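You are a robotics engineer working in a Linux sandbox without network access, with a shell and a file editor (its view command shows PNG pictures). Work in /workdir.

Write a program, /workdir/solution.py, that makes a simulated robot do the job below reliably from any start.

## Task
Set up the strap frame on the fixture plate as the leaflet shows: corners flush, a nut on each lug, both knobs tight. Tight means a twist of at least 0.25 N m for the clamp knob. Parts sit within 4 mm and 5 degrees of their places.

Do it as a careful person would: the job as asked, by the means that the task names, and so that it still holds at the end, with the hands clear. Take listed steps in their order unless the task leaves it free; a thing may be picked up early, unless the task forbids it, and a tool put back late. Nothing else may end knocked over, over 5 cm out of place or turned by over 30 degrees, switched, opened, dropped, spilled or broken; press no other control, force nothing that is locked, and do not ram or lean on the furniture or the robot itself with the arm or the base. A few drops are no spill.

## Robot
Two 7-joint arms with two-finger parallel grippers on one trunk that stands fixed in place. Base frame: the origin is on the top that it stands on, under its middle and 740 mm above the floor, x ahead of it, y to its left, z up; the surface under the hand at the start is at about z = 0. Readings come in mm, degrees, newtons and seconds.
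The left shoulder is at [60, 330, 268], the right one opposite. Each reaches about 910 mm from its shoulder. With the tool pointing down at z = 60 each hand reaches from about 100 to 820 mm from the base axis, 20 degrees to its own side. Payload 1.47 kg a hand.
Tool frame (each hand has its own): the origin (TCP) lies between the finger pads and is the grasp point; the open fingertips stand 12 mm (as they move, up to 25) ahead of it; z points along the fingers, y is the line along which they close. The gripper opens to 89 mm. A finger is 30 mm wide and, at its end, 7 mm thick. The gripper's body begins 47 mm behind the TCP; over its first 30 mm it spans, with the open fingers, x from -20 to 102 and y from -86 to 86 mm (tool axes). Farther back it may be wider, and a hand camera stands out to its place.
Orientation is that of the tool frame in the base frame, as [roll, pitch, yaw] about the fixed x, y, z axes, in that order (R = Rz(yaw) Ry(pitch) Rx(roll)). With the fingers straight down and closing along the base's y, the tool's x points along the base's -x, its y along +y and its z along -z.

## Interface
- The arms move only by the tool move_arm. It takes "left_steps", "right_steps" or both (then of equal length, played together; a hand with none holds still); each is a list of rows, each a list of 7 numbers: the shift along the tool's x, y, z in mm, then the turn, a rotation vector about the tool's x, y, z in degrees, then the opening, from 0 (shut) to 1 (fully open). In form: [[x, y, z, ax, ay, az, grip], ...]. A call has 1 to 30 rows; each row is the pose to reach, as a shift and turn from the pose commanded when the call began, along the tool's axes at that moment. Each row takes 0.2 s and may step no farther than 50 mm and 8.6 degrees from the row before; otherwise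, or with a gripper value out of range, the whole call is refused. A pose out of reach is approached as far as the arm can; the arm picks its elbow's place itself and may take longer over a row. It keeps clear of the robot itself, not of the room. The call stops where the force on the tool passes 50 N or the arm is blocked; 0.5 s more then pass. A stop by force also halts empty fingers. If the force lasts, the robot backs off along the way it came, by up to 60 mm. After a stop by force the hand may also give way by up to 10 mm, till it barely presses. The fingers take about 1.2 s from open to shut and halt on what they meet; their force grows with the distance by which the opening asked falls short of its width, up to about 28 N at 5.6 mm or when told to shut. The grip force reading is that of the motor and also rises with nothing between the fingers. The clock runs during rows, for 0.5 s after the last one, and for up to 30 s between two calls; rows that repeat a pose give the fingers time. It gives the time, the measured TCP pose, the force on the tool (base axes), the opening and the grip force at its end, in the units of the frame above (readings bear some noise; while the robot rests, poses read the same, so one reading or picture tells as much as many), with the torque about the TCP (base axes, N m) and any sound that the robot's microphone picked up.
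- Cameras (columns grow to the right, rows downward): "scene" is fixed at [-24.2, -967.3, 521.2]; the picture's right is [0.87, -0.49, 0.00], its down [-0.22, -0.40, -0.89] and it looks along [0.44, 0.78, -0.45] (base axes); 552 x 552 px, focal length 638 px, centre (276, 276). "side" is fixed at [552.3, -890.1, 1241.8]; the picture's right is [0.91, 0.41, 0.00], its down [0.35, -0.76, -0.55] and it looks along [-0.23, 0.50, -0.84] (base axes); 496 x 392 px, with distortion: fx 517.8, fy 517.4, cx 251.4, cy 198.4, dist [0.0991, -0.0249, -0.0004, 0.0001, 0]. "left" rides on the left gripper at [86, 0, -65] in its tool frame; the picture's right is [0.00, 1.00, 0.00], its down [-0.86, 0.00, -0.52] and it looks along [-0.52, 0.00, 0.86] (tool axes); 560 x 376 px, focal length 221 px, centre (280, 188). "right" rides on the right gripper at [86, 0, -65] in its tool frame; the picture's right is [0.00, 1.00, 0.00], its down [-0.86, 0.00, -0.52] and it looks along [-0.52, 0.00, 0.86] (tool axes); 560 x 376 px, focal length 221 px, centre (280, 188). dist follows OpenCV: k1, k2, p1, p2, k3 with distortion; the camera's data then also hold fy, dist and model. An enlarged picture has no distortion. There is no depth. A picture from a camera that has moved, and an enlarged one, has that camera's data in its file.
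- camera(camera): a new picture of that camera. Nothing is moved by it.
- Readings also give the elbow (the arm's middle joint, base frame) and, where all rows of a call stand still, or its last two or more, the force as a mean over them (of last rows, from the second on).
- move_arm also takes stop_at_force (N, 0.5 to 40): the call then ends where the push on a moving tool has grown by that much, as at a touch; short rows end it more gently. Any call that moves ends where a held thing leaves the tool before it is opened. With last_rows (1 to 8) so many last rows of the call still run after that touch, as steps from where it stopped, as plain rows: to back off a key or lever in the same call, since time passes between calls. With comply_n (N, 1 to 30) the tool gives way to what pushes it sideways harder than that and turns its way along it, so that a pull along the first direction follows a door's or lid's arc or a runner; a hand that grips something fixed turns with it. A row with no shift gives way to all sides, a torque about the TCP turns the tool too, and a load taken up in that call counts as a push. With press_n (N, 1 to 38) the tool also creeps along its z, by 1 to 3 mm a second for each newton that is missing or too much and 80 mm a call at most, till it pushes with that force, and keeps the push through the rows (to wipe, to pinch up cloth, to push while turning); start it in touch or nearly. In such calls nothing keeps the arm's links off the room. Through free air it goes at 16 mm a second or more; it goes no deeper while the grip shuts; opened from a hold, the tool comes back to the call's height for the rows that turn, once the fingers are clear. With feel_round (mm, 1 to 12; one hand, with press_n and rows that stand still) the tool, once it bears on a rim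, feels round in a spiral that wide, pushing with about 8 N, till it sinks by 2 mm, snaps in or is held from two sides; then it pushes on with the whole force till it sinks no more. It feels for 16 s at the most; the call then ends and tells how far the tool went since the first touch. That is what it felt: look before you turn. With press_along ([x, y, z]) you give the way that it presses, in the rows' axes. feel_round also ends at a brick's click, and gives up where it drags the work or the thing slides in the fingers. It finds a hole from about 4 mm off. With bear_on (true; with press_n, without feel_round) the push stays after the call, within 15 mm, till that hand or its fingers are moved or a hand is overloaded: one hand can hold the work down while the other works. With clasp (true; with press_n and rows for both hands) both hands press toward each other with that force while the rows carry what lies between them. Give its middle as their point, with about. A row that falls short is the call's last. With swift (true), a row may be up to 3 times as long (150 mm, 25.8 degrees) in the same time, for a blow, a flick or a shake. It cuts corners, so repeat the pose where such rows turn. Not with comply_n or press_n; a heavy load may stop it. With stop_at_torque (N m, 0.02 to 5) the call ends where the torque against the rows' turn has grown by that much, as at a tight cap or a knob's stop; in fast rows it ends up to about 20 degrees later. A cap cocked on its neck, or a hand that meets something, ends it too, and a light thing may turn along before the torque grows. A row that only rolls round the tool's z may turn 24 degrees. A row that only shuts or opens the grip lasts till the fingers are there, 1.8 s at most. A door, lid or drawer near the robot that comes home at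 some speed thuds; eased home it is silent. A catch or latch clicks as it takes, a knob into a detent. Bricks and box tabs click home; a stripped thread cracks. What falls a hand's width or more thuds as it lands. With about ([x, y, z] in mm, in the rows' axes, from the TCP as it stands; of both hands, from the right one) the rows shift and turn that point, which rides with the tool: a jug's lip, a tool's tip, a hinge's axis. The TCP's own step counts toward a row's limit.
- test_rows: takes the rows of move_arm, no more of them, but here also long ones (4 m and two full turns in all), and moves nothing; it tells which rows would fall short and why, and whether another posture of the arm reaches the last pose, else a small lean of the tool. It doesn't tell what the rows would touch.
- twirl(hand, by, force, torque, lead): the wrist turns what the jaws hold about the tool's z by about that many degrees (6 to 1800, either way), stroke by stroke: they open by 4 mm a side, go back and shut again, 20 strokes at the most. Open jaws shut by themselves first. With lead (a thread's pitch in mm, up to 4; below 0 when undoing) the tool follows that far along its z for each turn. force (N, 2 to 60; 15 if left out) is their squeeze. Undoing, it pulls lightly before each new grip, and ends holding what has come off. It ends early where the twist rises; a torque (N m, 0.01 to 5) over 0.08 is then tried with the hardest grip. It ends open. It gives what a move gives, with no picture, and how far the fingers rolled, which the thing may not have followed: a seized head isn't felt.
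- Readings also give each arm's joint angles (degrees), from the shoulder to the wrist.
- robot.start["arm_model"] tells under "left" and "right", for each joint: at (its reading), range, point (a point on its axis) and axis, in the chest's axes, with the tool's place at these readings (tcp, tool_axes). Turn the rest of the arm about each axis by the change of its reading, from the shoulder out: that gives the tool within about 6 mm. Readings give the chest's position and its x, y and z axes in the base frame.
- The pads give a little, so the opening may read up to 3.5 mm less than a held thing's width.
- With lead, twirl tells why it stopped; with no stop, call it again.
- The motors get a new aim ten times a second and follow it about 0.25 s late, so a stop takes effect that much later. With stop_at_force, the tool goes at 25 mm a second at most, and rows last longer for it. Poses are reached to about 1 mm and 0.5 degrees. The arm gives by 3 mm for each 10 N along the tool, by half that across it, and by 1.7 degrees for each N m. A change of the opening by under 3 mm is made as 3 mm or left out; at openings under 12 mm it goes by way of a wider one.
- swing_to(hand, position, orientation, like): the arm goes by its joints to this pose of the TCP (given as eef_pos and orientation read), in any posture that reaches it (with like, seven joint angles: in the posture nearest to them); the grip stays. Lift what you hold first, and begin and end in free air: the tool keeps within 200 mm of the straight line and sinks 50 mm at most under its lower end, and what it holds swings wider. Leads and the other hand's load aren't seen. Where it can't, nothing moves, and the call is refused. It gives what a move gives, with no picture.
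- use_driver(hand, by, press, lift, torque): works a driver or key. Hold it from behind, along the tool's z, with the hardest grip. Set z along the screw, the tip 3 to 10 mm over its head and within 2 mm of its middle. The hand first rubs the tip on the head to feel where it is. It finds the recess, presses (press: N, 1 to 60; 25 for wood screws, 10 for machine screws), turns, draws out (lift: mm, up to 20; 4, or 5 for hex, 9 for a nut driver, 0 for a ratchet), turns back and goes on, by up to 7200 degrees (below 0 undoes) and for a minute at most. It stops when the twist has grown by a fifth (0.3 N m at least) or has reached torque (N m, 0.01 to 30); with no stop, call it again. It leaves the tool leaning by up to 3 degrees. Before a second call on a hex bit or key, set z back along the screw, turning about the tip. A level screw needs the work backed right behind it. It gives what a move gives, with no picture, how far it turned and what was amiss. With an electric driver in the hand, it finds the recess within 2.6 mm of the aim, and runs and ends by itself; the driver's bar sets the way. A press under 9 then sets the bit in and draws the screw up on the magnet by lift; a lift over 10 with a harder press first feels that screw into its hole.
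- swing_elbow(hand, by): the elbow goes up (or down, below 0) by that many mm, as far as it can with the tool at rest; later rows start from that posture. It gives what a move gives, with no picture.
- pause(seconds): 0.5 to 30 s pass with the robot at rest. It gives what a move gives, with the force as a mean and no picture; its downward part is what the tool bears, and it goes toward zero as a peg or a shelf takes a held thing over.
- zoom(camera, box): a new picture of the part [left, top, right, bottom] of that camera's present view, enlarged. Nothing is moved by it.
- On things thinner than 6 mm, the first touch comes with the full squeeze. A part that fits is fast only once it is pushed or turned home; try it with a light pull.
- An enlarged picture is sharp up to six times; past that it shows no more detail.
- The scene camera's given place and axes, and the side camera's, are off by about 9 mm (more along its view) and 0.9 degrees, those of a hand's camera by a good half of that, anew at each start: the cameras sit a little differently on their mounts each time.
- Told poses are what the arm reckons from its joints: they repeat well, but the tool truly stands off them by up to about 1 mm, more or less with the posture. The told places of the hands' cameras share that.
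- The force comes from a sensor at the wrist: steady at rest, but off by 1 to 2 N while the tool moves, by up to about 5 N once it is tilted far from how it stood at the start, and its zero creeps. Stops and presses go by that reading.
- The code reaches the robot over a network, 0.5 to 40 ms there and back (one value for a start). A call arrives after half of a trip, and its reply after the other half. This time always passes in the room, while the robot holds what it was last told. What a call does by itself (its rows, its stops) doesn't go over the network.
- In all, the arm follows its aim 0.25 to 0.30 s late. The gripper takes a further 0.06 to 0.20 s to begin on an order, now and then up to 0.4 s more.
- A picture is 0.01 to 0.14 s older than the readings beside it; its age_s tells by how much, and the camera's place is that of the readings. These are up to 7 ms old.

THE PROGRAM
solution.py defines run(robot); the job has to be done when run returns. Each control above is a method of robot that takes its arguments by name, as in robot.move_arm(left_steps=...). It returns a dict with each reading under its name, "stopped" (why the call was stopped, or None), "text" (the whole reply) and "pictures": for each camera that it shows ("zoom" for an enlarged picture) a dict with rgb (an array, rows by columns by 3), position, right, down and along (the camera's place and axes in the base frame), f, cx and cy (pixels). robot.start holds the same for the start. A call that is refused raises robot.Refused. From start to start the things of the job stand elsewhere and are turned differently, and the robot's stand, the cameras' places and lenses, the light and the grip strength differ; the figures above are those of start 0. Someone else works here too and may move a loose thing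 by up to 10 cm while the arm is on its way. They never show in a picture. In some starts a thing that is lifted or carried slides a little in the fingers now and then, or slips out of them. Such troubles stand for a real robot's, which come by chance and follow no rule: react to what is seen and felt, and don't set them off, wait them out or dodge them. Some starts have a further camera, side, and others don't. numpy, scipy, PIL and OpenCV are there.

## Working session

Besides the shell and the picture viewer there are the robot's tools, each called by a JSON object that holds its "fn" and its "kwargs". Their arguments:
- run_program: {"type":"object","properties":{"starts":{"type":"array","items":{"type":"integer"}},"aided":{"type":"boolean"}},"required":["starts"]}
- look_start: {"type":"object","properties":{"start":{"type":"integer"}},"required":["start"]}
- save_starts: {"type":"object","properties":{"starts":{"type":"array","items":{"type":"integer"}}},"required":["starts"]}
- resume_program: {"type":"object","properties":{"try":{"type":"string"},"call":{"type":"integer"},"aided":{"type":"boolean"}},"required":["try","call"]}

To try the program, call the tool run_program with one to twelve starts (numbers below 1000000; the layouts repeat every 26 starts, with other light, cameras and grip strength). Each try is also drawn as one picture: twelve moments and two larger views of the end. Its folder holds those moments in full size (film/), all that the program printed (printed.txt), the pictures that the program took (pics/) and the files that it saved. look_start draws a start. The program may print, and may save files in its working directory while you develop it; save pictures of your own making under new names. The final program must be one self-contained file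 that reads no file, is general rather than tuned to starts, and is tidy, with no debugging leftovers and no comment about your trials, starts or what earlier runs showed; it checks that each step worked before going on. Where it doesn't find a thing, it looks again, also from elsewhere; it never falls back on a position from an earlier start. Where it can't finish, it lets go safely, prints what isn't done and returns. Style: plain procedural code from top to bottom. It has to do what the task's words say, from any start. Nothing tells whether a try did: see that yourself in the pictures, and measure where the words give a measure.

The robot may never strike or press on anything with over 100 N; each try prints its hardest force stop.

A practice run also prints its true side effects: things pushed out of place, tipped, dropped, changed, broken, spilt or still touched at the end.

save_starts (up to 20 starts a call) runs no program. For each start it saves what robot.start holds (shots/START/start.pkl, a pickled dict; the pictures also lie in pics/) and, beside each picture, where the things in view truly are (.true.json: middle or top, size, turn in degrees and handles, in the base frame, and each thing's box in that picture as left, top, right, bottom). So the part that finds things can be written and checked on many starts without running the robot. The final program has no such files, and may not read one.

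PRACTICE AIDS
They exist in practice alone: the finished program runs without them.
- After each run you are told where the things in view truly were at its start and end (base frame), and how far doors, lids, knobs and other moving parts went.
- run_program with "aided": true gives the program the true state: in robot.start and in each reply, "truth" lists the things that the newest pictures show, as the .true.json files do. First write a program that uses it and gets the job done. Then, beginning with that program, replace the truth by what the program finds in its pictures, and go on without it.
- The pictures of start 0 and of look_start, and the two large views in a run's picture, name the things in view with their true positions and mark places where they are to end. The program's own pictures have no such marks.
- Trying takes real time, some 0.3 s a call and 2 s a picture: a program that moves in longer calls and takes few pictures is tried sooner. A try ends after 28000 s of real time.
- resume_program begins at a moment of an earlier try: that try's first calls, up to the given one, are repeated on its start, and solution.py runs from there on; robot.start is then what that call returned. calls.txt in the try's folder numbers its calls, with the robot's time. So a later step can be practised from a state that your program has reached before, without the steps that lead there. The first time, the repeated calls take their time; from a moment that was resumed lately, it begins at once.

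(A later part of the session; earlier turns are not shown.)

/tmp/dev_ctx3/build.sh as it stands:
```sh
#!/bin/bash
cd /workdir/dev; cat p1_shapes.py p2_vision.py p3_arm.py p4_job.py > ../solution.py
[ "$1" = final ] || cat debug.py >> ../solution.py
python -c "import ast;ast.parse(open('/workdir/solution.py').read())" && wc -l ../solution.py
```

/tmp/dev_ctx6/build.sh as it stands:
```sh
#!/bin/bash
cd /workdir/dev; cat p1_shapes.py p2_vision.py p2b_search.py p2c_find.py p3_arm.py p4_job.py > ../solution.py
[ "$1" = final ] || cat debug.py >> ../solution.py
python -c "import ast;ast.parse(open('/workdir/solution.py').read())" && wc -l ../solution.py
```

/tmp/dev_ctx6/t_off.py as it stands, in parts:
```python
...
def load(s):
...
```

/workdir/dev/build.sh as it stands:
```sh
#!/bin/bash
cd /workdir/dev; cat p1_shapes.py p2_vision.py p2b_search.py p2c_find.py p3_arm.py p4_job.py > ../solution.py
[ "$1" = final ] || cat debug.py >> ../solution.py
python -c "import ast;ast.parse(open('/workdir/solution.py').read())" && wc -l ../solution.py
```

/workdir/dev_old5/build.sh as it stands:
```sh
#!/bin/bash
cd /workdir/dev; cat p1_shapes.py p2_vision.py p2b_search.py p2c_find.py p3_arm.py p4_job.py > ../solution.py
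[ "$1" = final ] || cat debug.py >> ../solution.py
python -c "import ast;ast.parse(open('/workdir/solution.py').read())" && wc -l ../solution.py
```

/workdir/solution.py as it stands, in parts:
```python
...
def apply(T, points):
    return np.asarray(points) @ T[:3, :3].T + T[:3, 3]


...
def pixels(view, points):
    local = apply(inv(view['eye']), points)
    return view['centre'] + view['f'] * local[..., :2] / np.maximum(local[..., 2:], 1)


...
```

```bash
cd /workdir; cat dev/p3_arm.py; sed -n 312,422p dev/p4_job.py
```

```text
# ---------------------------------------------------------------- the arms' reach and room

SIDES = {'left': 1, 'right': -1}
FULL_OPENING = 89
HIGH = 150
TALLEST_PART = 50


def chain(hand, angles):
    """For rows of joint angles: the tool's poses, and a point and the axis of each joint."""
    model, n = job.robot.start['arm_model'][hand], len(angles)
    axes, place = np.tile(np.eye(3), (n, 1, 1)), np.tile(job.robot.start['chest position'], (n, 1))
    points, hinges = [], []
    for point, hinge, change in zip(np.array(model['point']), np.array(model['axis']), (angles - model['at']).T):
        points.append(axes @ point + place)
        hinges.append(axes @ hinge)
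        axes = axes @ turn(np.outer(change, hinge / norm(hinge)))
        place = points[-1] - axes @ point
    poses = np.tile(np.eye(4), (n, 1, 1))
    poses[:, :3, :3], poses[:, :3, 3] = axes @ np.transpose(model['tool_axes']), axes @ model['tcp'] + place
    return poses, np.stack(points, 1), np.stack(hinges, 1)


def shoulder(hand):
    return np.add(job.robot.start['chest position'], job.robot.start['arm_model'][hand]['point'][0])


def postures(hand, poses, seeds=None):
    """Joint angles with the elbow up for tool poses, and how far each keeps from its ends (below 0: out of reach)."""
    model, poses = job.robot.start['arm_model'][hand], np.array(poses)
    low, high = (np.array(model['range']) + (4, -4)).T
    angles = seeds
    if seeds is None:
        angles = np.tile((0.0, -10, 0, 50, 0, 60, 0), (len(poses), 1))
        angles[:, 0] = heading((poses[:, :3, 3] - 150 * poses[:, :3, 2] - shoulder(hand)).T) * model['axis'][0][2]
        reached, _, hinges = chain(hand, angles)
        have, want = reached[:, :3, 1], poses[:, :3, 1]
        angles[:, 6] = heading(((have * want).sum(1), (np.cross(have, want) * hinges[:, 6]).sum(1)))
    for k in range(45):
        reached, points, hinges = chain(hand, angles)
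        miss = np.hstack([(poses - reached)[:, :3, 3] / 300,
                          np.radians(rotvec_of(poses[:, :3, :3] @ reached[:, :3, :3].transpose(0, 2, 1)))])
        rates = np.concatenate([np.cross(hinges, reached[:, None, :3, 3] - points) / 300, hinges], 2)
        solve = rates @ inv(rates.transpose(0, 2, 1) @ rates + 1e-3 * np.eye(6))
        ease = 0.3 * (np.clip(angles, low + 15, high - 15) - angles) - angles * (0, 0, 0.15, 0, 0.05, 0, 0)
        ease = np.radians(ease) * (k < 35)
        step = np.degrees(np.einsum('nij,nj->ni', solve, miss - np.einsum('nij,ni->nj', rates, ease)) + ease)
        angles = np.clip(angles + step / np.maximum(1, np.abs(step).max(1, keepdims=True) / 15), low, high)
    room = np.minimum(angles - low, high - angles).min(1)
    return angles, np.where((norm(miss, axis=1) < 0.003) & links_clear(hand, reached, points), room, -1)


def links_clear(hand, poses, points):
    """Whether the forearm, the wrist and the camera keep off the bench, the other arm and the tall things."""
    wrist = [points[:, 6], poses[:, :3] @ (0, 0, -260, 1)]
    links = np.concatenate([np.linspace(points[:, 3], points[:, 4], 6), wrist])
    other, = (shoulder(name)[:2] for name in SIDES if name != hand)
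    clear = ((links[..., 2] > 110) & (norm((links[..., :2] - other) / (210, 165), axis=2) > 1)).all(0)
    clear &= norm(((poses @ job.lens[hand]['mount'][:, 3])[:, :2] - other) / (160, 125), axis=1) > 1
    for thing in job.things:
        if thing['kind'] in ('leaflet', 'stand', 'wall'):
            clear &= (depth_in(thing, links) < -65).all(0)
    return clear


def all_but(*left_out):
    return without(job.things, *left_out)


def obstacles(*left_out):
    points = np.vstack([skin_points(thing) for thing in all_but(*left_out)])
    return by_y(points[points[:, 2] > 1])


def clearance(T, boxes, points, bench=0):
    """The least distance of boxes that ride on a pose from points, sorted by y, and from the bench, up to 30."""
    boxes = np.array(boxes)
    middles, halves = boxes.mean(1), (boxes[:, 1] - boxes[:, 0]) / 2
    centres, spans = apply(T, middles), halves @ np.abs(T[:3, :3].T)
    low, high = (centres - spans).min(0), (centres + spans).max(0)
    least = min(30, low[2] - bench)
    if least > 0:
        points = points[slice(*np.searchsorted(points[:, 1], (low[1] - least, high[1] + least)))]
        local = apply(inv(T), points[((points > low - least) & (points < high + least)).all(1)])
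        local = local[((local > boxes.min((0, 1)) - least) & (local < boxes.max((0, 1)) + least)).all(1)]
        outside = np.maximum(np.abs(local - middles[:, None]) - halves[:, None], 0)
        least = min(least, np.sqrt(np.einsum('ijk,ijk->ij', outside, outside).min(initial=1e6)))
    return least


def hand_room(hand, T, points, bench=0):
    """The clearance of a hand at a pose, with its present opening and with what it holds."""
    width = job.reading[hand + '_grip_width']
    room = clearance(T, finger_boxes(width, width) + BODY_BOXES, points, bench)
    if job.held:
        room = min(room, clearance(T @ job.held['in_hand'], [SHAPES[job.held['kind']]['bounds']], points, bench))
    return room


# ---------------------------------------------------------------- moving

def call(control, **arguments):
    reply = getattr(job.robot, control)(**arguments)
    job.reading.update(reply)
    return reply


def tool(hand):
    axes = Rotation.from_euler('xyz', job.reading[hand + '_orientation'], degrees=True).as_matrix()
    return pose(job.reading[hand + '_eef_pos'], axes)


def over(hand, T):
    return tool(hand)[2, 3] - T[2, 3]


def steps_through(poses, step=45):
    """The poses after the first, with as many between them as it takes to make each step fit a row."""
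    steps = []
    for last, T in zip(poses, poses[1:]):
        shift, twist = (T - last)[:3, 3], rotvec_of(T[:3, :3] @ last[:3, :3].T)
        n = int(max(norm(shift) / step, norm(twist) / 8)) + 1
        steps += [pose(last[:3, 3] + part * shift, turn(part * twist) @ last[:3, :3])
                  for part in np.arange(1, n + 1) / n]
    return steps


def rows_through(hand, poses, step=45):
    rows = inv(job.aim[hand]) @ np.array(steps_through([job.aim[hand], *poses], step))
    grip = job.opening[hand] / FULL_OPENING
    return {hand + '_steps': np.array([[*row[:3, 3], *rotvec_of(row[:3, :3]), grip] for row in rows]).tolist()}


def can_follow(hand, poses):
    return 'short' not in job.robot.test_rows(**rows_through(hand, poses))['text']


def settle(hand, T, reply):
    """Notes where a move has left the hand and checks that it still has its load. Tells whether it got there."""
    distance, angle = apart(tool(hand), T)
    arrived = not reply['stopped'] and distance < 2.5 and angle < 2
    job.aim[hand] = T if arrived else tool(hand)
    if job.held:
        job.held['pose'] = tool(hand) @ job.held['in_hand']
        if job.reading[hand + '_grip_width'] < max(job.held['width'] - 4.5, 0.6) or 'left the' in str(reply['stopped']):
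            load, job.held = job.held, None
            load['sure'] = 0
            raise Trouble(f"the {load['kind']} has slipped out of the fingers")
    return arrived


def move(hand, *poses, step=45, **options):
    return settle(hand, poses[-1], call('move_arm', **rows_through(hand, poses, step), **options))


def feel(hand, T, force, step=2.5):
    """Goes slowly to a pose, or till the hand or its load touches something."""
    start, way = job.aim[hand][:3, 3], (T - job.aim[hand])[:3, 3]
    arrived = move(hand, T, step=max(step, norm(way) / 25), stop_at_force=force)
    if not arrived:
        job.aim[hand] = pose(start + way * ((tool(hand)[:3, 3] - start) @ way) / (way @ way), T[:3, :3])
    return arrived


def centre_on(hand, T):
    """Takes out what the joints fall short of a pose, sideways."""
    for _ in range(3):
        miss = (T - tool(hand))[:2, 3]
        if norm(miss) < 0.55 or not feel(hand, flat(*0.7 * miss) @ job.aim[hand], 6):
            return


def set_grip(hand, width):
    job.opening[hand] = min(width, FULL_OPENING)
    move(hand, job.aim[hand])


def swing(hand, T, angles):
    orientation = Rotation.from_matrix(T[:3, :3]).as_euler('xyz', degrees=True)
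    reply = call('swing_to', hand=hand, position=T[:3, 3].tolist(), orientation=orientation.tolist(),
                 like=angles.tolist())
    call('pause', seconds=0.5)
    return settle(hand, T, reply)


def clear_swing(hand, start, end, points):
    """Poses and joint angles along a swing between two postures. None if something is in its way."""
    path = np.linspace(start, end, 12 * (int(abs(end[0] - start[0]) / 65) + 1) + 1)
    poses, joints, _ = chain(hand, path)
    fouls = ~links_clear(hand, poses, joints)
    if fouls[fouls.argmin():].any():
        return None
    gaps = [hand_room(hand, P, points) for P in poses]
    if min(gaps) < min(22, gaps[0] - 3, gaps[-1] - 3) or min(gaps[2:]) <= 0:
        return None
    return list(zip(poses[12:-1:12], path[12:-1:12]))


def aloft(hand, T, part):
    """The pose that lies this part of the way from T to the open space over the bench, fingers down."""
    out = (np.clip(T[0, 3], 290, 400), T[1, 3]) - shoulder(hand)[:2]
    place = (*shoulder(hand)[:2] + out / norm(out) * np.clip(norm(out), 320, 540), 350)
    righting = np.degrees(np.cross(T[:3, 2], (0, 0, -1)))
    return pose(T[:3, 3] + part * (place - T[:3, 3]), turn(part * righting) @ T[:3, :3])


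def route_to(hand, T, by_open_space):
    """The poses and joint angles of the fewest swings that take a hand to a pose. None if there is no way."""
    here, points, legs = tool(hand), obstacles(job.held), {}
    out = T[:2, 3] + here[:2, 3] - 2 * shoulder(hand)[:2]
    stops = [here, raised(here, 90), aloft(hand, here, 0.45), aloft(hand, here, 1),
             pose((*shoulder(hand)[:2] + 380 * out / norm(out), 350), hand_axes(heading(out) + 180, 0)),
             aloft(hand, T, 1), aloft(hand, T, 0.45), raised(T, 90), T]
    angles, room = postures(hand, stops)
    angles[0] = job.reading[hand + '_joint angles']

    def leg(a, b):
        if (a, b) not in legs:
            legs[a, b] = clear_swing(hand, angles[a], angles[b], points) if min(room[b], room[8]) >= 0 else None
        return legs[a, b]

    for between in (picked for n in range(6) for picked in combinations(range(1, 8), n)):
        route = list(zip((0, *between), (*between, 8)))
        if (not by_open_space or {3, 5} <= set(between)) and all(leg(a, b) is not None for a, b in route):
            return [stop for a, b in route for stop in leg(a, b) + [(stops[b], angles[b])]]
    return None


def travel(hand, T):
    """Takes a hand through free air to a pose. Tells whether it got there."""
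    for by_open_space in (False, True):
        route = route_to(hand, T, by_open_space)
        try:
            return bool(route) and all(swing(hand, *stop) for stop in route)
        except job.robot.Refused:
            continue
    return False


def track(hand, start, end):
    """Points along a way over the bench that shuns the plate, the tall things, the other arm and the ends of
    this one's reach, and the toll for passing each."""
    xs, ys = (np.arange(low, high, 15.0) for low, high in BENCH)
    cells = np.array([(x, y) for x in xs for y in ys])
    from_plate, from_tall = (15 * distance_transform_edt(relief(things, xs, ys) < height).ravel()
                             for things, height in ((job.things[:1], 1), (all_but(job.held), 88)))
    own, other = (norm(cells - shoulder(name)[:2], axis=1) for name in sorted(SIDES, key=lambda name: name != hand))
    toll = (1 + 9 * ramp(from_plate, 30, 0) + 2 * ramp(from_plate - SHAPES[job.held['kind']]['radius'], 35, 0)
            + 10 * ramp(from_tall, 130, 60) + 20 * ramp(np.abs(own - 475), 225, 325) + 30 * ramp(other, 310, 190))
    tree = cKDTree(cells)
    links = tree.sparse_distance_matrix(tree, 36, output_type='coo_matrix')
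    links.data *= toll[links.row] + toll[links.col]
    first, last = tree.query([start, end])[1]
    onward, way = dijkstra(links, indices=last, return_predecessors=True)[1], [first]
    while way[-1] != last:
        way.append(onward[way[-1]])
    return np.vstack([start, cells[way[1:-1]], end]), toll[[first, *way[1:-1], last]]


def attitude(hand, T):
    """How far a hand is turned from facing away from its shoulder, and how it leans besides."""
    yaw = heading(T[:, 1]) - 90
    return ((yaw - heading(T[:3, 3] - shoulder(hand))) % 360, *rotvec_of(hand_axes(yaw, 0).T @ T[:3, :3]))


def low_path(hand, T):
    """Poses that take the load to just over T, no higher than need be. None if there is no room for that."""
    here, points, poses = job.aim[hand], obstacles(job.held), []
    places, toll = track(hand, here[:2, 3], T[:2, 3])
    before, after, turned = np.array(attitude(hand, here)), attitude(hand, T), np.cumsum([0, *toll[1:] ** -2])
    stations = np.hstack([places, before + np.outer(turned / turned[-1], after - before)])
    rows = np.arange(len(places)) + turned / turned[-1] * norm(after - before) / 7
    margin = 12 + SHAPES[job.held['kind']]['radius'] / 7
    for x, y, yaw, *leaning in np.transpose([np.interp(np.linspace(0, rows[-1], int(rows[-1]) + 2), rows, values)
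                                             for values in stations.T]):
        P = pose((x, y, 0), hand_axes(yaw + heading((x, y) - shoulder(hand)[:2]), 0) @ turn(leaning))
        while (room := hand_room(hand, P, points, TALLEST_PART)) < margin:
            P = raised(P, margin + 2 - room)
            if P[2, 3] > 220:
                return None
        poses.append(P)
    poses = np.array(poses)
    poses[[0, -1], 2, 3] = np.maximum(poses[[0, -1], 2, 3], (here[2, 3], T[2, 3]))
    poses[:, 2, 3] = maximum_filter1d(poses[:, 2, 3], 5)
    return poses if postures(hand, poses)[1].min() >= 0 else None


def carry(hand, T):
    """Takes the load low and round the work to just over a pose. Tells whether it got there."""
    path = low_path(hand, T)
    if path is None or not move(hand, path[0], step=25):
        return False
    steps = steps_through(path)
    return all(can_follow(hand, steps[k:k + 20]) and move(hand, *steps[k:k + 20]) for k in range(0, len(steps), 20))


def overhead(T):
    """The pose in free air from which a hand comes down to T."""
    rise, back = max(0, HIGH - T[2, 3]), -T[:2, 2]
    return flat(*back * 0.6 * rise * min(1, 0.5 / max(norm(back), 0.01))) @ backed(T, rise)


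def rise(hand):
    """Straight up off the work, then on into free air."""
    T = job.aim[hand]
    if T[2, 3] < 120:
        move(hand, backed(T, min(50, HIGH - T[2, 3])), overhead(T), step=25)


def park(hand):
    rise(hand)
    set_grip(hand, 0)
    side = SIDES[hand]
    rest = pose(shoulder(hand) + (0, side * 440, -8), hand_axes(-10 * side, 0))
    if not (travel(hand, rest) or travel(hand, rest)):
        raise Trouble(f'the {hand} arm has no way to its rest')


def use(hand):
    """Gives this hand the bench; the other one waits at its side."""
    for other in job.out - {hand}:
        park(other)
    job.out = {hand}


# ---------------------------------------------------------------- looking

def zoom(hand, corners):
    return job.robot.zoom(camera=hand, box=[float(value) for value in corners])['pictures']['zoom']


def view_of(hand, picture):
    return make_view(picture, hand, tool(hand), job.reading[hand + '_grip_width'])


def wide_view(hand):
    return view_of(hand, zoom(hand, (0, 0, *job.lens[hand]['size'])))


def panorama(hand):
    """The whole view at twice the size, joined from four enlarged pictures."""
    wide, (w, h) = wide_view(hand)['rgb'], job.lens[hand]['size'] // 2
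    corners = [(x, y) for y in (0, h) for x in (0, w)]
    pictures = [zoom(hand, (x, y, x + w, y + h)) for x, y in corners]
    tiles = [cv2.convertScaleAbs(picture['rgb'], alpha=wide[y:y + h, x:x + w].mean() / picture['rgb'].mean())
             for picture, (x, y) in zip(pictures, corners)]
    return view_of(hand, dict(pictures[0], rgb=np.vstack([np.hstack(tiles[:2]), np.hstack(tiles[2:])])))


def close_view(hand, thing, margin=8):
    """An enlarged picture of a thing and the margin round it."""
    lens = dict(job.lens[hand], eye=tool(hand) @ job.lens[hand]['mount'] @ job.camera_fix[hand])
    corners = apply(thing['pose'], SHAPES[thing['kind']]['corners'])
    uv = pixels(lens, box(*np.transpose([corners.min(0) - margin, corners.max(0) + margin])))
    low, high = np.clip(uv.min(0), 0, lens['size']), np.clip(uv.max(0), 0, lens['size'])
    half = lens['size'] / 2 * np.clip(((high - low) / lens['size']).max(), 0.2, 1)
    middle = np.clip((low + high) / 2, half, lens['size'] - half)
    return view_of(hand, zoom(hand, (*middle - half, *middle + half)))


def look_from(hand, eye, yaw, tilt):
    """Brings the camera to a place, or to the nearest one that it can take. Tells whether it got there."""
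    out = np.subtract(eye[:2], shoulder(hand)[:2])
    poses, points = [], obstacles()
    for lift, least in ((0, 250), (0, 330), (70, 330)):
        for aside in (0, 20, -20, 40, -40):
            axes = hand_axes(yaw + aside, tilt)
            place = (*shoulder(hand)[:2] + out / norm(out) * max(norm(out), least), eye[2] + lift)
            poses.append(pose(place - axes @ job.lens[hand]['mount'][:3, 3], axes))
    usable = [T for T, room in zip(poses, postures(hand, poses)[1])
              if room > 6 and T[2, 3] > 120 and hand_room(hand, T, points) > 25]
    return any(travel(hand, T) for T in usable[:3])


def look_round(hand, point, distance, take, stops=((45, 25), (140, 5), (225, 22), (310, 5))):
    """Views of a point from several sides."""
    use(hand)
    rise(hand)
    set_grip(hand, 0)
    views = []
    for side, tilt in stops:
        yaw = heading(point - shoulder(hand)) + side
        if look_from(hand, point - distance * hand_axes(yaw, tilt) @ (-0.42, 0, 0.91), yaw, tilt):
            views.append(take(hand))
    return views


def look_over_side(hand, aside=0):
    """Views of this hand's half of the bench."""
    use(hand)
    rise(hand)
    set_grip(hand, 0)
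    views, middle = [], job.things[0]['pose'][1, 3]
    for x, y, yaw, tilt in ((300, 170, 0, 38), (300, 470, 0, 38), (450, 440, 180, 27), (400, 160, 180, 27)):
        if look_from(hand, (x, middle + SIDES[hand] * (y - aside), 400), yaw + aside, tilt):
            views.append(panorama(hand))
    return views
        fingers = finger_boxes(width, width + 2 * gap)
        for height in (1.6, 12, 30, 50, None):
            P = backed(at, height) if height else overhead(at)
            finger_room = clearance(P, fingers, points)
            body_room = clearance(P, BODY_BOXES, points) if finger_room >= 1.5 else 0
            if body_room < 6:
                break
            cost += 0.5 / finger_room + 2 * (1 / body_room - 1 / 30)
        else:
            return cost, width + 2 * gap
    return None


def roomiest(options, grip, width, points, hovers=(0,)):
    """The best option at which the hand has room, if need be with the thing hovering over it. Or None."""
    best = None
    for cost, T in sorted(options, key=lambda option: option[0]):
        if best and cost > best.cost - 0.7:
            break
        for hover in hovers:
            room = room_at(raised(T, hover) @ grip, width, points)
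            if room:
                if not best or cost + room[0] + hover / 8 < best.cost:
                    best = SimpleNamespace(cost=cost + room[0] + hover / 8, pose=T, hover=hover, opening=room[1])
                break
    return best


def reachable(hand, options, grip):
    """The options that the arm can come down to, with the arm's strain added to their cost."""
    options = [(cost, T) for cost, T in options
               if not any(who == hand and np.less(apart(T @ grip, P), (25, 14)).all() for who, P in job.refused)]
    if not options:
        return []
    poses = np.array([T @ grip for _, T in options])
    above, room_above = postures(hand, [overhead(P) for P in poses])
    below, room = postures(hand, poses, above)
    room, reach = np.minimum(room, room_above), norm(poses[:, :2, 3] - shoulder(hand)[:2], axis=1)
    strain = ramp(room, 25, 5) + ramp(reach, 450, 750)
    strain += np.abs(above[:, 6]) / 900 + np.abs(below[:, [2, 4]]).sum(1) / 120
    failures = np.array([sum(np.less(apart(P, failed), (15, 20)).all() for failed in job.mishaps) for P in poses])
    usable = (room > 3) & (failures < 3)
    return [(cost + extra, T) for (cost, T), extra, fine in zip(options, strain + 2 * failures, usable) if fine]


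def plan_move(thing, goals_for, centred=False):
    """The best hand and grip to take a thing and set it at one of the goals. None if there is none."""
    points, best = obstacles(thing), None
    for aim in aims(thing):
        if best and aim.cost + min(cost for cost, _ in aim.picks) > best.cost - 1.5:
            break
        goals = {hand: downward(goals_for(hand, aim.grip), aim.grip, 1 / 30) for hand in SIDES}
        if not any(goals.values()) or centred and not (aim.cost == 0 and lean(-aim.grip) < 1):
            continue
        variants = list(grips(thing['kind'], aim, (0,) if centred else (0, 5, -5, 9, -9, 12, -12)))
        if not any(room_at(T @ grip, aim.width, points) for _, grip in variants for _, T in aim.picks):
            continue
        for hand in SIDES:
            picks = goals[hand] and reachable(hand, aim.picks, variants[0][1])
            places = picks and reachable(hand, goals[hand], variants[0][1])
            for extra, grip in variants if places else ():
                cost = aim.cost + extra + 0.2 * (hand not in job.out)
                if best and cost + min(cost for cost, _ in picks) > best.cost - 0.8:
                    break
                pick = roomiest(picks, grip, aim.width, points)
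                place = pick and roomiest(places, grip, aim.width, points, (0, 2.5))
                if place and (not best or cost + pick.cost + place.cost < best.cost):
                    best = SimpleNamespace(cost=cost + pick.cost + place.cost, hand=hand, grip=grip,
                                           width=aim.width, pick=pick, place=place)
    return best


def free_spots(thing, hand):
    """Bare places on the bench that are handy for an arm, and not far from a thing or from the plate."""
    xs, ys = (np.arange(low, high, 5.0) for low, high in BENCH)
    room = 5 * cv2.distanceTransform(np.uint8(job.bare & (relief(all_but(thing), xs, ys) == 0)), cv2.DIST_L2, 5)
    away, reach, from_plate = (np.hypot(xs[:, None] - x, ys - y)
                               for x, y, _ in (middle_of(thing), shoulder(hand), plate_pose()[:3, 3]))
    worth = (np.minimum(room, SHAPES[thing['kind']]['radius'] + 60) - 0.04 * (away + from_plate)
             - 0.4 * np.abs(reach - np.clip(reach, 340, 540)) - 0.5 * np.maximum(130 - xs, 0)[:, None])
    worth, spots = np.float32(np.where((room < 35) | (from_plate > 470) | (away < 50), -np.inf, worth)), []
    for T in job.mishaps:
        worth[np.hypot(xs[:, None] - T[0, 3], ys - T[1, 3]) < 50] -= 30
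    while len(spots) < 4 and np.isfinite(worth.max()):
        i, j = np.unravel_index(worth.argmax(), worth.shape)
        spots.append((0.02 * (100 - worth[i, j]), xs[i], ys[j]))
        cv2.circle(worth, (int(j), int(i)), 18, -np.inf, -1)
    return spots


def handy_spots(spots, way, points):
    """Of the spots for a thing on its side, those at which a hand can come from its top to stand it up."""
    handy = []
    for tilt in (62, -36):
        axes = hand_axes(heading(way.pose[:, 2]) + 180 * (tilt < 0), tilt)
        grip = pose((*10 * way.pose[:2, 2], 14), axes) @ flat(0, 0, -25)
        roomy = [(cost, spot) for cost, spot in spots if room_at(spot @ grip, 30, points)]
        handy += [option for hand in SIDES for option in reachable(hand, roomy, grip)]
    return list({id(spot): (cost, spot) for cost, spot in sorted(handy, key=lambda option: -option[0])}.values())


def rests(thing, way):
    """The goals, for a hand and a grip, of setting a thing on the bench so that it falls into a way."""
    corners, middle, bounds = (SHAPES[thing['kind']][name] for name in ('corners', 'middle', 'bounds'))
    points, on_side, spots = obstacles(thing), 45 < lean(way.pose) < 135, {}
    for hand in SIDES:
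        places = [(cost, flat(x, y, 0, yaw)) for cost, x, y in free_spots(thing, hand) for yaw in range(0, 360, 30)]
        places = [(cost, spot) for cost, spot in places if clearance(spot @ way.pose, [bounds], points, -np.inf) > 15]
        spots[hand] = handy_spots(places, way, points) if on_side else places

    def goals_for(hand, grip):
```

```bash
cd /workdir; ls; ls runs | tail -12; ls runs/029_start168 runs/029_start168/pics | head -40; ls runs/029_start168/d | head; cat dev/debug.py | head -130; df -h . | tail -1
```

```text
dev
dev_old3
dev_old4
dev_old5
m1.png
m2.png
montage.py
pics
runs
shots
solution.py
start0
028_start135
028_start137
029_start156
029_start157
029_start158
029_start159
029_start160
029_start161
029_start162
029_start163
029_start164
029_start168
runs/029_start168:
calls.txt
d
film
film.png
pics
printed.txt
say.txt
solution.py

runs/029_start168/pics:
000_left.json
000_left.png
000_right.json
000_right.png
000_scene.json
000_scene.png
000_side.json
000_side.png
014_zoom.json
014_zoom.png
019_zoom.json
019_zoom.png
020_zoom.json
020_zoom.png
021_zoom.json
021_zoom.png
022_zoom.json
022_zoom.png
023_zoom.json
023_zoom.png
027_zoom.json
027_zoom.png
028_zoom.json
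028_zoom.png
029_zoom.json
029_zoom.png
030_zoom.json
030_zoom.png
031_zoom.json
001_cal.pkl
002_cal.pkl
003_stock.pkl
004_step.pkl
005_sight.pkl
006_sight.pkl
007_sight.pkl
008_plate_seen.pkl
009_check_hold.pkl
010_check_hold.pkl


# ======== dev only
import time as _time, pickle as _pickle, os as _os, traceback as _tb
np.set_printoptions(suppress=True, linewidth=200, precision=1)
_D = dict(n=0, t0=_time.time(), k=0, depth=0)
def say(*a):
    print('%4d %5.0f' % (_D['n'], _time.time() - _D['t0']), *a, file=open('say.txt', 'a'))
def _P(T):
    if T is None: return None
    return '[%.1f %.1f %.1f|y%.1f L%.1f]' % (*T[:3, 3], heading(T[:, 1]) - 90, min(lean(T), 180 - lean(T)))
def _keep(tag, obj):
    _D['k'] += 1
    _os.makedirs('d', exist_ok=True)
    _pickle.dump(obj, open('d/%03d_%s.pkl' % (_D['k'], tag), 'wb'))
    return _D['k']
def _slim(views): return [dict(v, cache={}) for v in views]
def _state(): return {k: v for k, v in job.__dict__.items() if k not in ('robot', 'reading')}
class _Spy:
    def __init__(s, robot): s.r, s.start, s.Refused = robot, robot.start, robot.Refused
    def __getattr__(s, name):
        def f(**kw):
            _D['n'] += 1
            try: r = getattr(s.r, name)(**kw)
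            except s.Refused as x:
                say('   REFUSED', name, x); raise
            h = kw.get('hand') or ('left' if 'left_steps' in kw else 'right')
            if name == 'test_rows' and 'short' in r['text']: say('   test_rows', r['text'][:300])
            if name in ('move_arm', 'swing_to', 'twirl'):
                opt = {k: v for k, v in kw.items() if not k.endswith('steps') and k not in ('hand', 'position', 'orientation', 'like')}
                say('     ', name[:5], h[0], np.array(r[h + '_eef_pos']), 'F', np.array(r[h + '_contact_force']), 'w', r[h + '_grip_width'], r[h + '_grip_force'], 't%.0f' % r['t'], opt or '', r['stopped'] or '',
                    np.round(np.array(r[h + '_joint angles']) - kw['like']) if 'like' in kw and np.abs(np.array(r[h + '_joint angles']) - kw['like']).max() > 12 else '')
                if name == 'twirl' or 'feel_round' in kw: say('   TEXT', [l for l in r['text'].split('\n') if not l.startswith(('left_', 'right_', 'chest', 't:'))], r[h + '_moment'], r[h + '_joint angles'])
            return r
        return f
def _wrap(name, after=None, before=None):
    f = globals()[name]
    def g(*a, **kw):
        if before: before(*a, **kw)
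        r = f(*a, **kw)
        if after: after(r, *a, **kw)
        return r
    globals()[name] = g
def _fit_after(r, views, kind, T, spread, others=(), axes=np.eye(3), rounds=4):
    import sys
    who = sys._getframe(2).f_code.co_name
    if len(views) == 1 and sys._getframe(3).f_code.co_name != 'find' and who in ('sight', 'check_hold', 'plate_seen', 'inspect', '<genexpr>'):
        m = SHAPES[kind]['middle']
        k = _keep(who, dict(views=_slim(views[:1] if len(views) < 2 else [dict(views[0], rgb=None)]), kind=kind, T0=T, T=r[0], spread=spread, others=[o for o in others if o['kind'] != 'clutter'], axes=axes, share=r[1], tint=job.table_tint))
        say('   fit', k, who, kind, 'share %.2f' % r[1], 'd', axes.T @ (apply(r[0], m) - apply(T, m)), axes.T @ rotvec_of(r[0][:3, :3] @ T[:3, :3].T))
_wrap('fit', _fit_after)
_wrap('calibrate', lambda r, v, p: say('calibrate', len(v), _P(r), job.camera_fix[v[0]['hand']][:3, 3], _keep('cal', dict(views=_slim(v), plate=p))))
_wrap('map_bench', lambda r, v: say('stock', _keep('stock', dict(views=_slim(v), job=_state(), start={k: x for k, x in job.robot.start.items() if k != 'pictures'})), *['%s %.2f %s;' % (t['kind'], t.get('sure', 1), _P(t['pose'])) for t in job.things if t['kind'] in WAYS and 'step' not in t], sum(t['kind'] == 'clutter' for t in job.things)))
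def _ts_before(views, region, last_seen=()):
    _D['had'] = [(t, 'step' in t) for t in parts()]
    if np.ptp(region[1]) < 800: _D['tk'] = _keep('take', dict(views=_slim(views), region=region, last_seen=last_seen, job=_state()))
def _ts_after(r, views, region, last_seen=()):
    if np.ptp(region[1]) < 800:
        had = [t for t, _ in _D['had']]; d = lambda t: '%s %.2f %s;' % (t['kind'], t['sure'], _P(t['pose']))
        say('find', _D['tk'], '%dv r%.0f' % (len(views), np.ptp(region[1]) / 2), 'NEW', *map(d, without(parts(), *had)), *['GONE ' + t['kind'] + _P(t['pose']) for t in without(had, *parts())], *['SHIFTED ' + d(t) for t, f in _D['had'] if f and 'step' not in t])
_wrap('take_stock', _ts_after, _ts_before)
_wrap('set_aside', before=lambda t: say('ASIDE', t['kind'], _P(t['pose'])))
def _plan_after(r, t, g, centred=False):
    say('plan', t['kind'], _P(t['pose']), '%.0fs' % (_time.time() - _D['tp']), r and '%s cost %.1f w%.0f pick %s -> %s tool %s open %.0f/%.0f hover %.1f' % (r.hand, r.cost, r.width, _P(r.pick.pose @ r.grip), _P(r.place.pose), _P(r.place.pose @ r.grip), r.pick.opening, r.place.opening, r.place.hover), '' if r else _keep('noplan', _state()))
_wrap('plan_move', _plan_after, lambda *a, **k: _D.update(tp=_time.time()))
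_wrap('fit_part', before=lambda k: (say('STEP', k, PLAN[k][0], PLAN[k][1][:2, 3], _keep('step', _state()))))
_wrap('travel', lambda r, h, T: r or say('   NO ROUTE', h, _P(T)))
_init = Trouble.__init__
class _Enough(Exception): pass
def _trouble(s, *a):
    say('TROUBLE', *a); _init(s, *a); _D['troubles'] = _D.get('troubles', 0) + 1
    if _D['troubles'] > _MAX_TROUBLES: raise _Enough
Trouble.__init__ = _trouble
def _survey_before():
    _D['surveys'] = _D.get('surveys', 0) + 1
    if _D['surveys'] > _MAX_SURVEYS: raise _Enough
_wrap('survey', before=_survey_before)
_MAX_TROUBLES, _MAX_SURVEYS = 14, 4
_wrap('settle', before=lambda h, T, r: say('         err', (tool(h) - T)[:3, 3], '%.1f' % apart(tool(h), T)[1]) if not r['stopped'] else None)
_wrap('inspect', lambda r, v, t, g, reach: say('misfit' if reach < 5 else '   review', t['kind'], '%.2f' % r[1], (r[0] - g)[:3, 3], '%.1f' % misfit(dict(t, pose=r[0]), g)[1]) if reach < 5 or r[1] < 0.45 or max(misfit(dict(t, pose=r[0]), g)) > 2 else None)
_run = run
def run(robot):
    try: _run(_Spy(robot))
    except _Enough: print('dev limit')
    except Exception:
        say(_tb.format_exc()); raise
    say('END')
_RES = '/workdir/dev/resume.txt'
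if _os.path.exists(_RES):
    import glob as _glob
    _r, _k = open(_RES).read().split()
    def _load(pat): return _pickle.load(open(sorted(_glob.glob(f'/workdir/runs/{_r}/d/{pat}'))[0], 'rb'))
    def get_ready(robot):
        now = dict(robot.start)
        robot.start = dict(_load('*stock*')['start'])
        job.__dict__.update(_load('%03d_step*' % int(_k)), robot=robot, reading=dict(robot.start, **now))
        for hand in SIDES: job.aim[hand] = tool(hand)
        for t in job.things:
            if 'place' in t: t['step'] = min((k for k in range(len(PLAN)) if PLAN[k][0] == t['kind']), key=lambda k: norm((PLAN[k][1] - t['place'])[:2, 3]))
        job.shaken, job.surveys, job.unfound, job.mishaps = False, 0, 0, []
    find_plate = first_survey = lambda: None
_wrap('carry', lambda r, h, T: r or say('   NO ROUTE low', h, _P(T)))
_wrap('low_path', lambda r, h, T: r is None or say('   low path', len(r), 'z %.0f..%.0f' % (r[:, 2, 3].min(), r[:, 2, 3].max())))
_DROPS = '/workdir/dev/drops.txt'
if _os.path.exists(_DROPS):
    _rng = np.random.default_rng(); _dropped = set(); _carry = carry; _MAX_TROUBLES = 40
    def carry(hand, T):
        import sys
        step = open_steps()[0]
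        if not _dropped:
            _D['plan'] = eval(open(_DROPS).read(), dict(rng=_rng)); _dropped.add(-1); say('DROPS', _D['plan'])
        path = low_path(hand, T) if step in _D['plan'] and step not in _dropped and sys._getframe(2).f_code.co_name == 'seat' else None
        if path is None or len(path) < 6: return _carry(hand, T)
        _dropped.add(step); move(hand, path[0], step=25); steps = steps_through(path)
        w = np.array([1 + 9 * on_plate(dict(job.held, pose=P @ job.held['in_hand']), 0) for P in steps[3:]], float)
        k = _rng.choice(len(w), p=w / w.sum()) + 1
        for j in range(0, k - 4, 20): move(hand, *steps[j:min(j + 20, k - 4)])
        rows = rows_through(hand, steps[max(0, k - 4):k + 3])
        for row in rows[hand + '_steps'][-3:]: row[6] = min(1, (job.held['width'] + 12) / 89)
        say('DROP', job.held['kind'], _P(steps[k + 1]), 'plate xy', apply(inv(plate_pose()), steps[k + 1][:3, 3]))
        call('move_arm', **rows); job.aim[hand] = tool(hand); set_grip(hand, 0)
/dev/vda        252G   36G   46G  44% /
```

```bash
cd /workdir; cat > /tmp/leaf.py <<'E'
import sys, glob, pickle, numpy as np, cv2
sys.path.insert(0,'/workdir')
import solution as S
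out=[]
for run in sys.argv[2:]:
    d=pickle.load(open(sorted(glob.glob(f'/workdir/runs/{run}/d/*stock*'))[0],'rb'))
    L=[t for t in d['job']['things'] if t['kind']=='leaflet'][0]
    u,v=np.meshgrid(np.linspace(214,-214,640),np.linspace(1,0,450))
    P=S.apply(L['pose'],np.stack([139*v,u,2+269*v],2))
    best=None
    for view in d['views']:
        uv=S.pixels(view,P)
        ok=((uv>0)&(uv<view['size'])).all(2).mean()
        area=cv2.contourArea(np.float32([uv[0,0],uv[0,-1],uv[-1,-1],uv[-1,0]]))
        sc=ok**6*min(area,2e5)
        if best is None or sc>best[0]: best=(sc,cv2.remap(view['rgb'],np.float32(uv),None,cv2.INTER_CUBIC))
    im=best[1].copy(); cv2.putText(im,run[4:],(5,20),0,0.6,(255,0,0),2); out.append(im)
while len(out)%3: out.append(0*out[0])
cv2.imwrite(sys.argv[1],np.vstack([np.hstack(out[k:k+3]) for k in range(0,len(out),3)])[...,::-1])
E
OMP_NUM_THREADS=1 python /tmp/leaf.py /workdir/pics/leaflets.png 029_start15{6,7,8,9} 029_start16{0,1,2,3,8}
```

```text
(no output)
```

View /workdir/pics/leaflets.png

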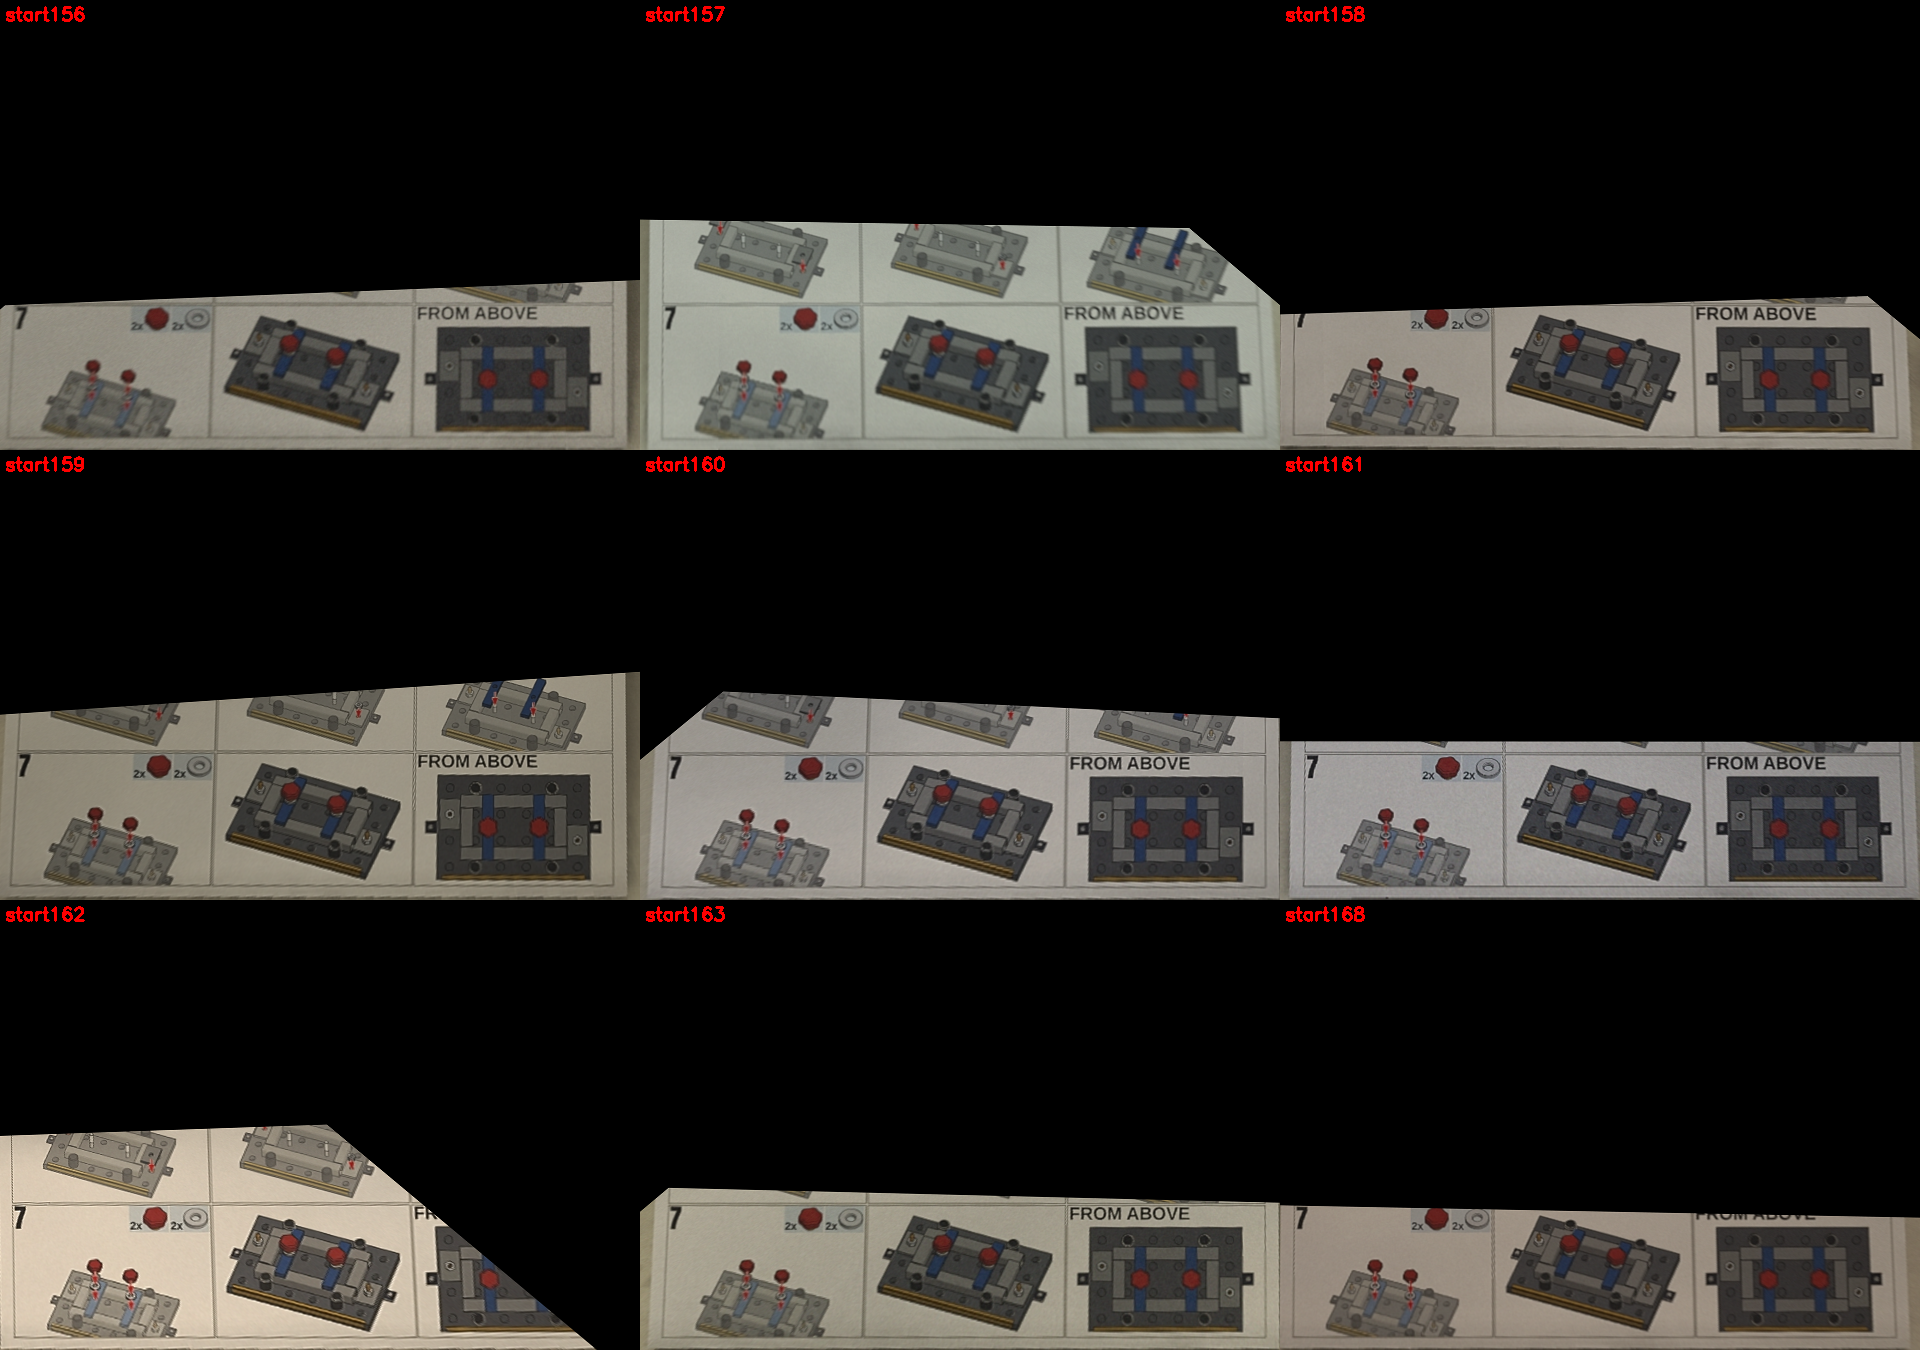

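```bash
cd /workdir; rm -rf dev_old6; cp -r dev dev_old6; dev/build.sh final; python dev/lint.py | grep -E "^(undefined|long|unused \{)"; grep -n -i -E "open\(|pickle|import os|debug|start [0-9]|run [0-9]|TODO|truth" solution.py; grep -n "#" solution.py; tail -5 solution.py; md5sum solution.py; free -m
```

```text
2030 ../solution.py
unused {'lying', 'run'}
30:# ---------------------------------------------------------------- poses
83:# ---------------------------------------------------------------- shapes
204:# For each kind, in the order in which they are looked for: the ways that it can lie, the fitted way first.
218:# For parts that look the same when rolled about their x: by what angle.
228:# The leaflet's steps: the kind and its place on the plate.
259:# ---------------------------------------------------------------- fitting shapes to pictures
471:# ---------------------------------------------------------------- finding things by colour
632:# ---------------------------------------------------------------- finding things by their edges
753:# ---------------------------------------------------------------- finding things
874:# ---------------------------------------------------------------- the arms' reach and room
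973:# ---------------------------------------------------------------- moving
1199:# ---------------------------------------------------------------- looking
1273:# ---------------------------------------------------------------- taking stock
1512:# ---------------------------------------------------------------- planning a grip
1518:# For each kind, the ways to hold it, the best first: the line on which the fingers close, its width there,
1519:# how far the tips may reach past the point that they take, and such points.
1711:# ---------------------------------------------------------------- taking and setting down
1872:# ---------------------------------------------------------------- fitting the parts
1874:# How far over its seat a part meets what guides it.
1878:# For parts that go down between others: the shifts, lengthwise and outward, at which to try to pass them.
            park(hand)
        except (Trouble, robot.Refused) as trouble:
            print(f'Not cleared away: {trouble}.')
    left = [PLAN[step][0] for step in open_steps()]
    print(f"Not in place: {', '.join(left)}." if left else 'The frame is set up and both knobs are tight.')
d6f36cb300eb2c13573edbc41effdaa9  solution.py
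               total        used        free      shared  buff/cache   available
Mem:            3984         419        2591          13        1269        3565
Swap:              0           0           0
```

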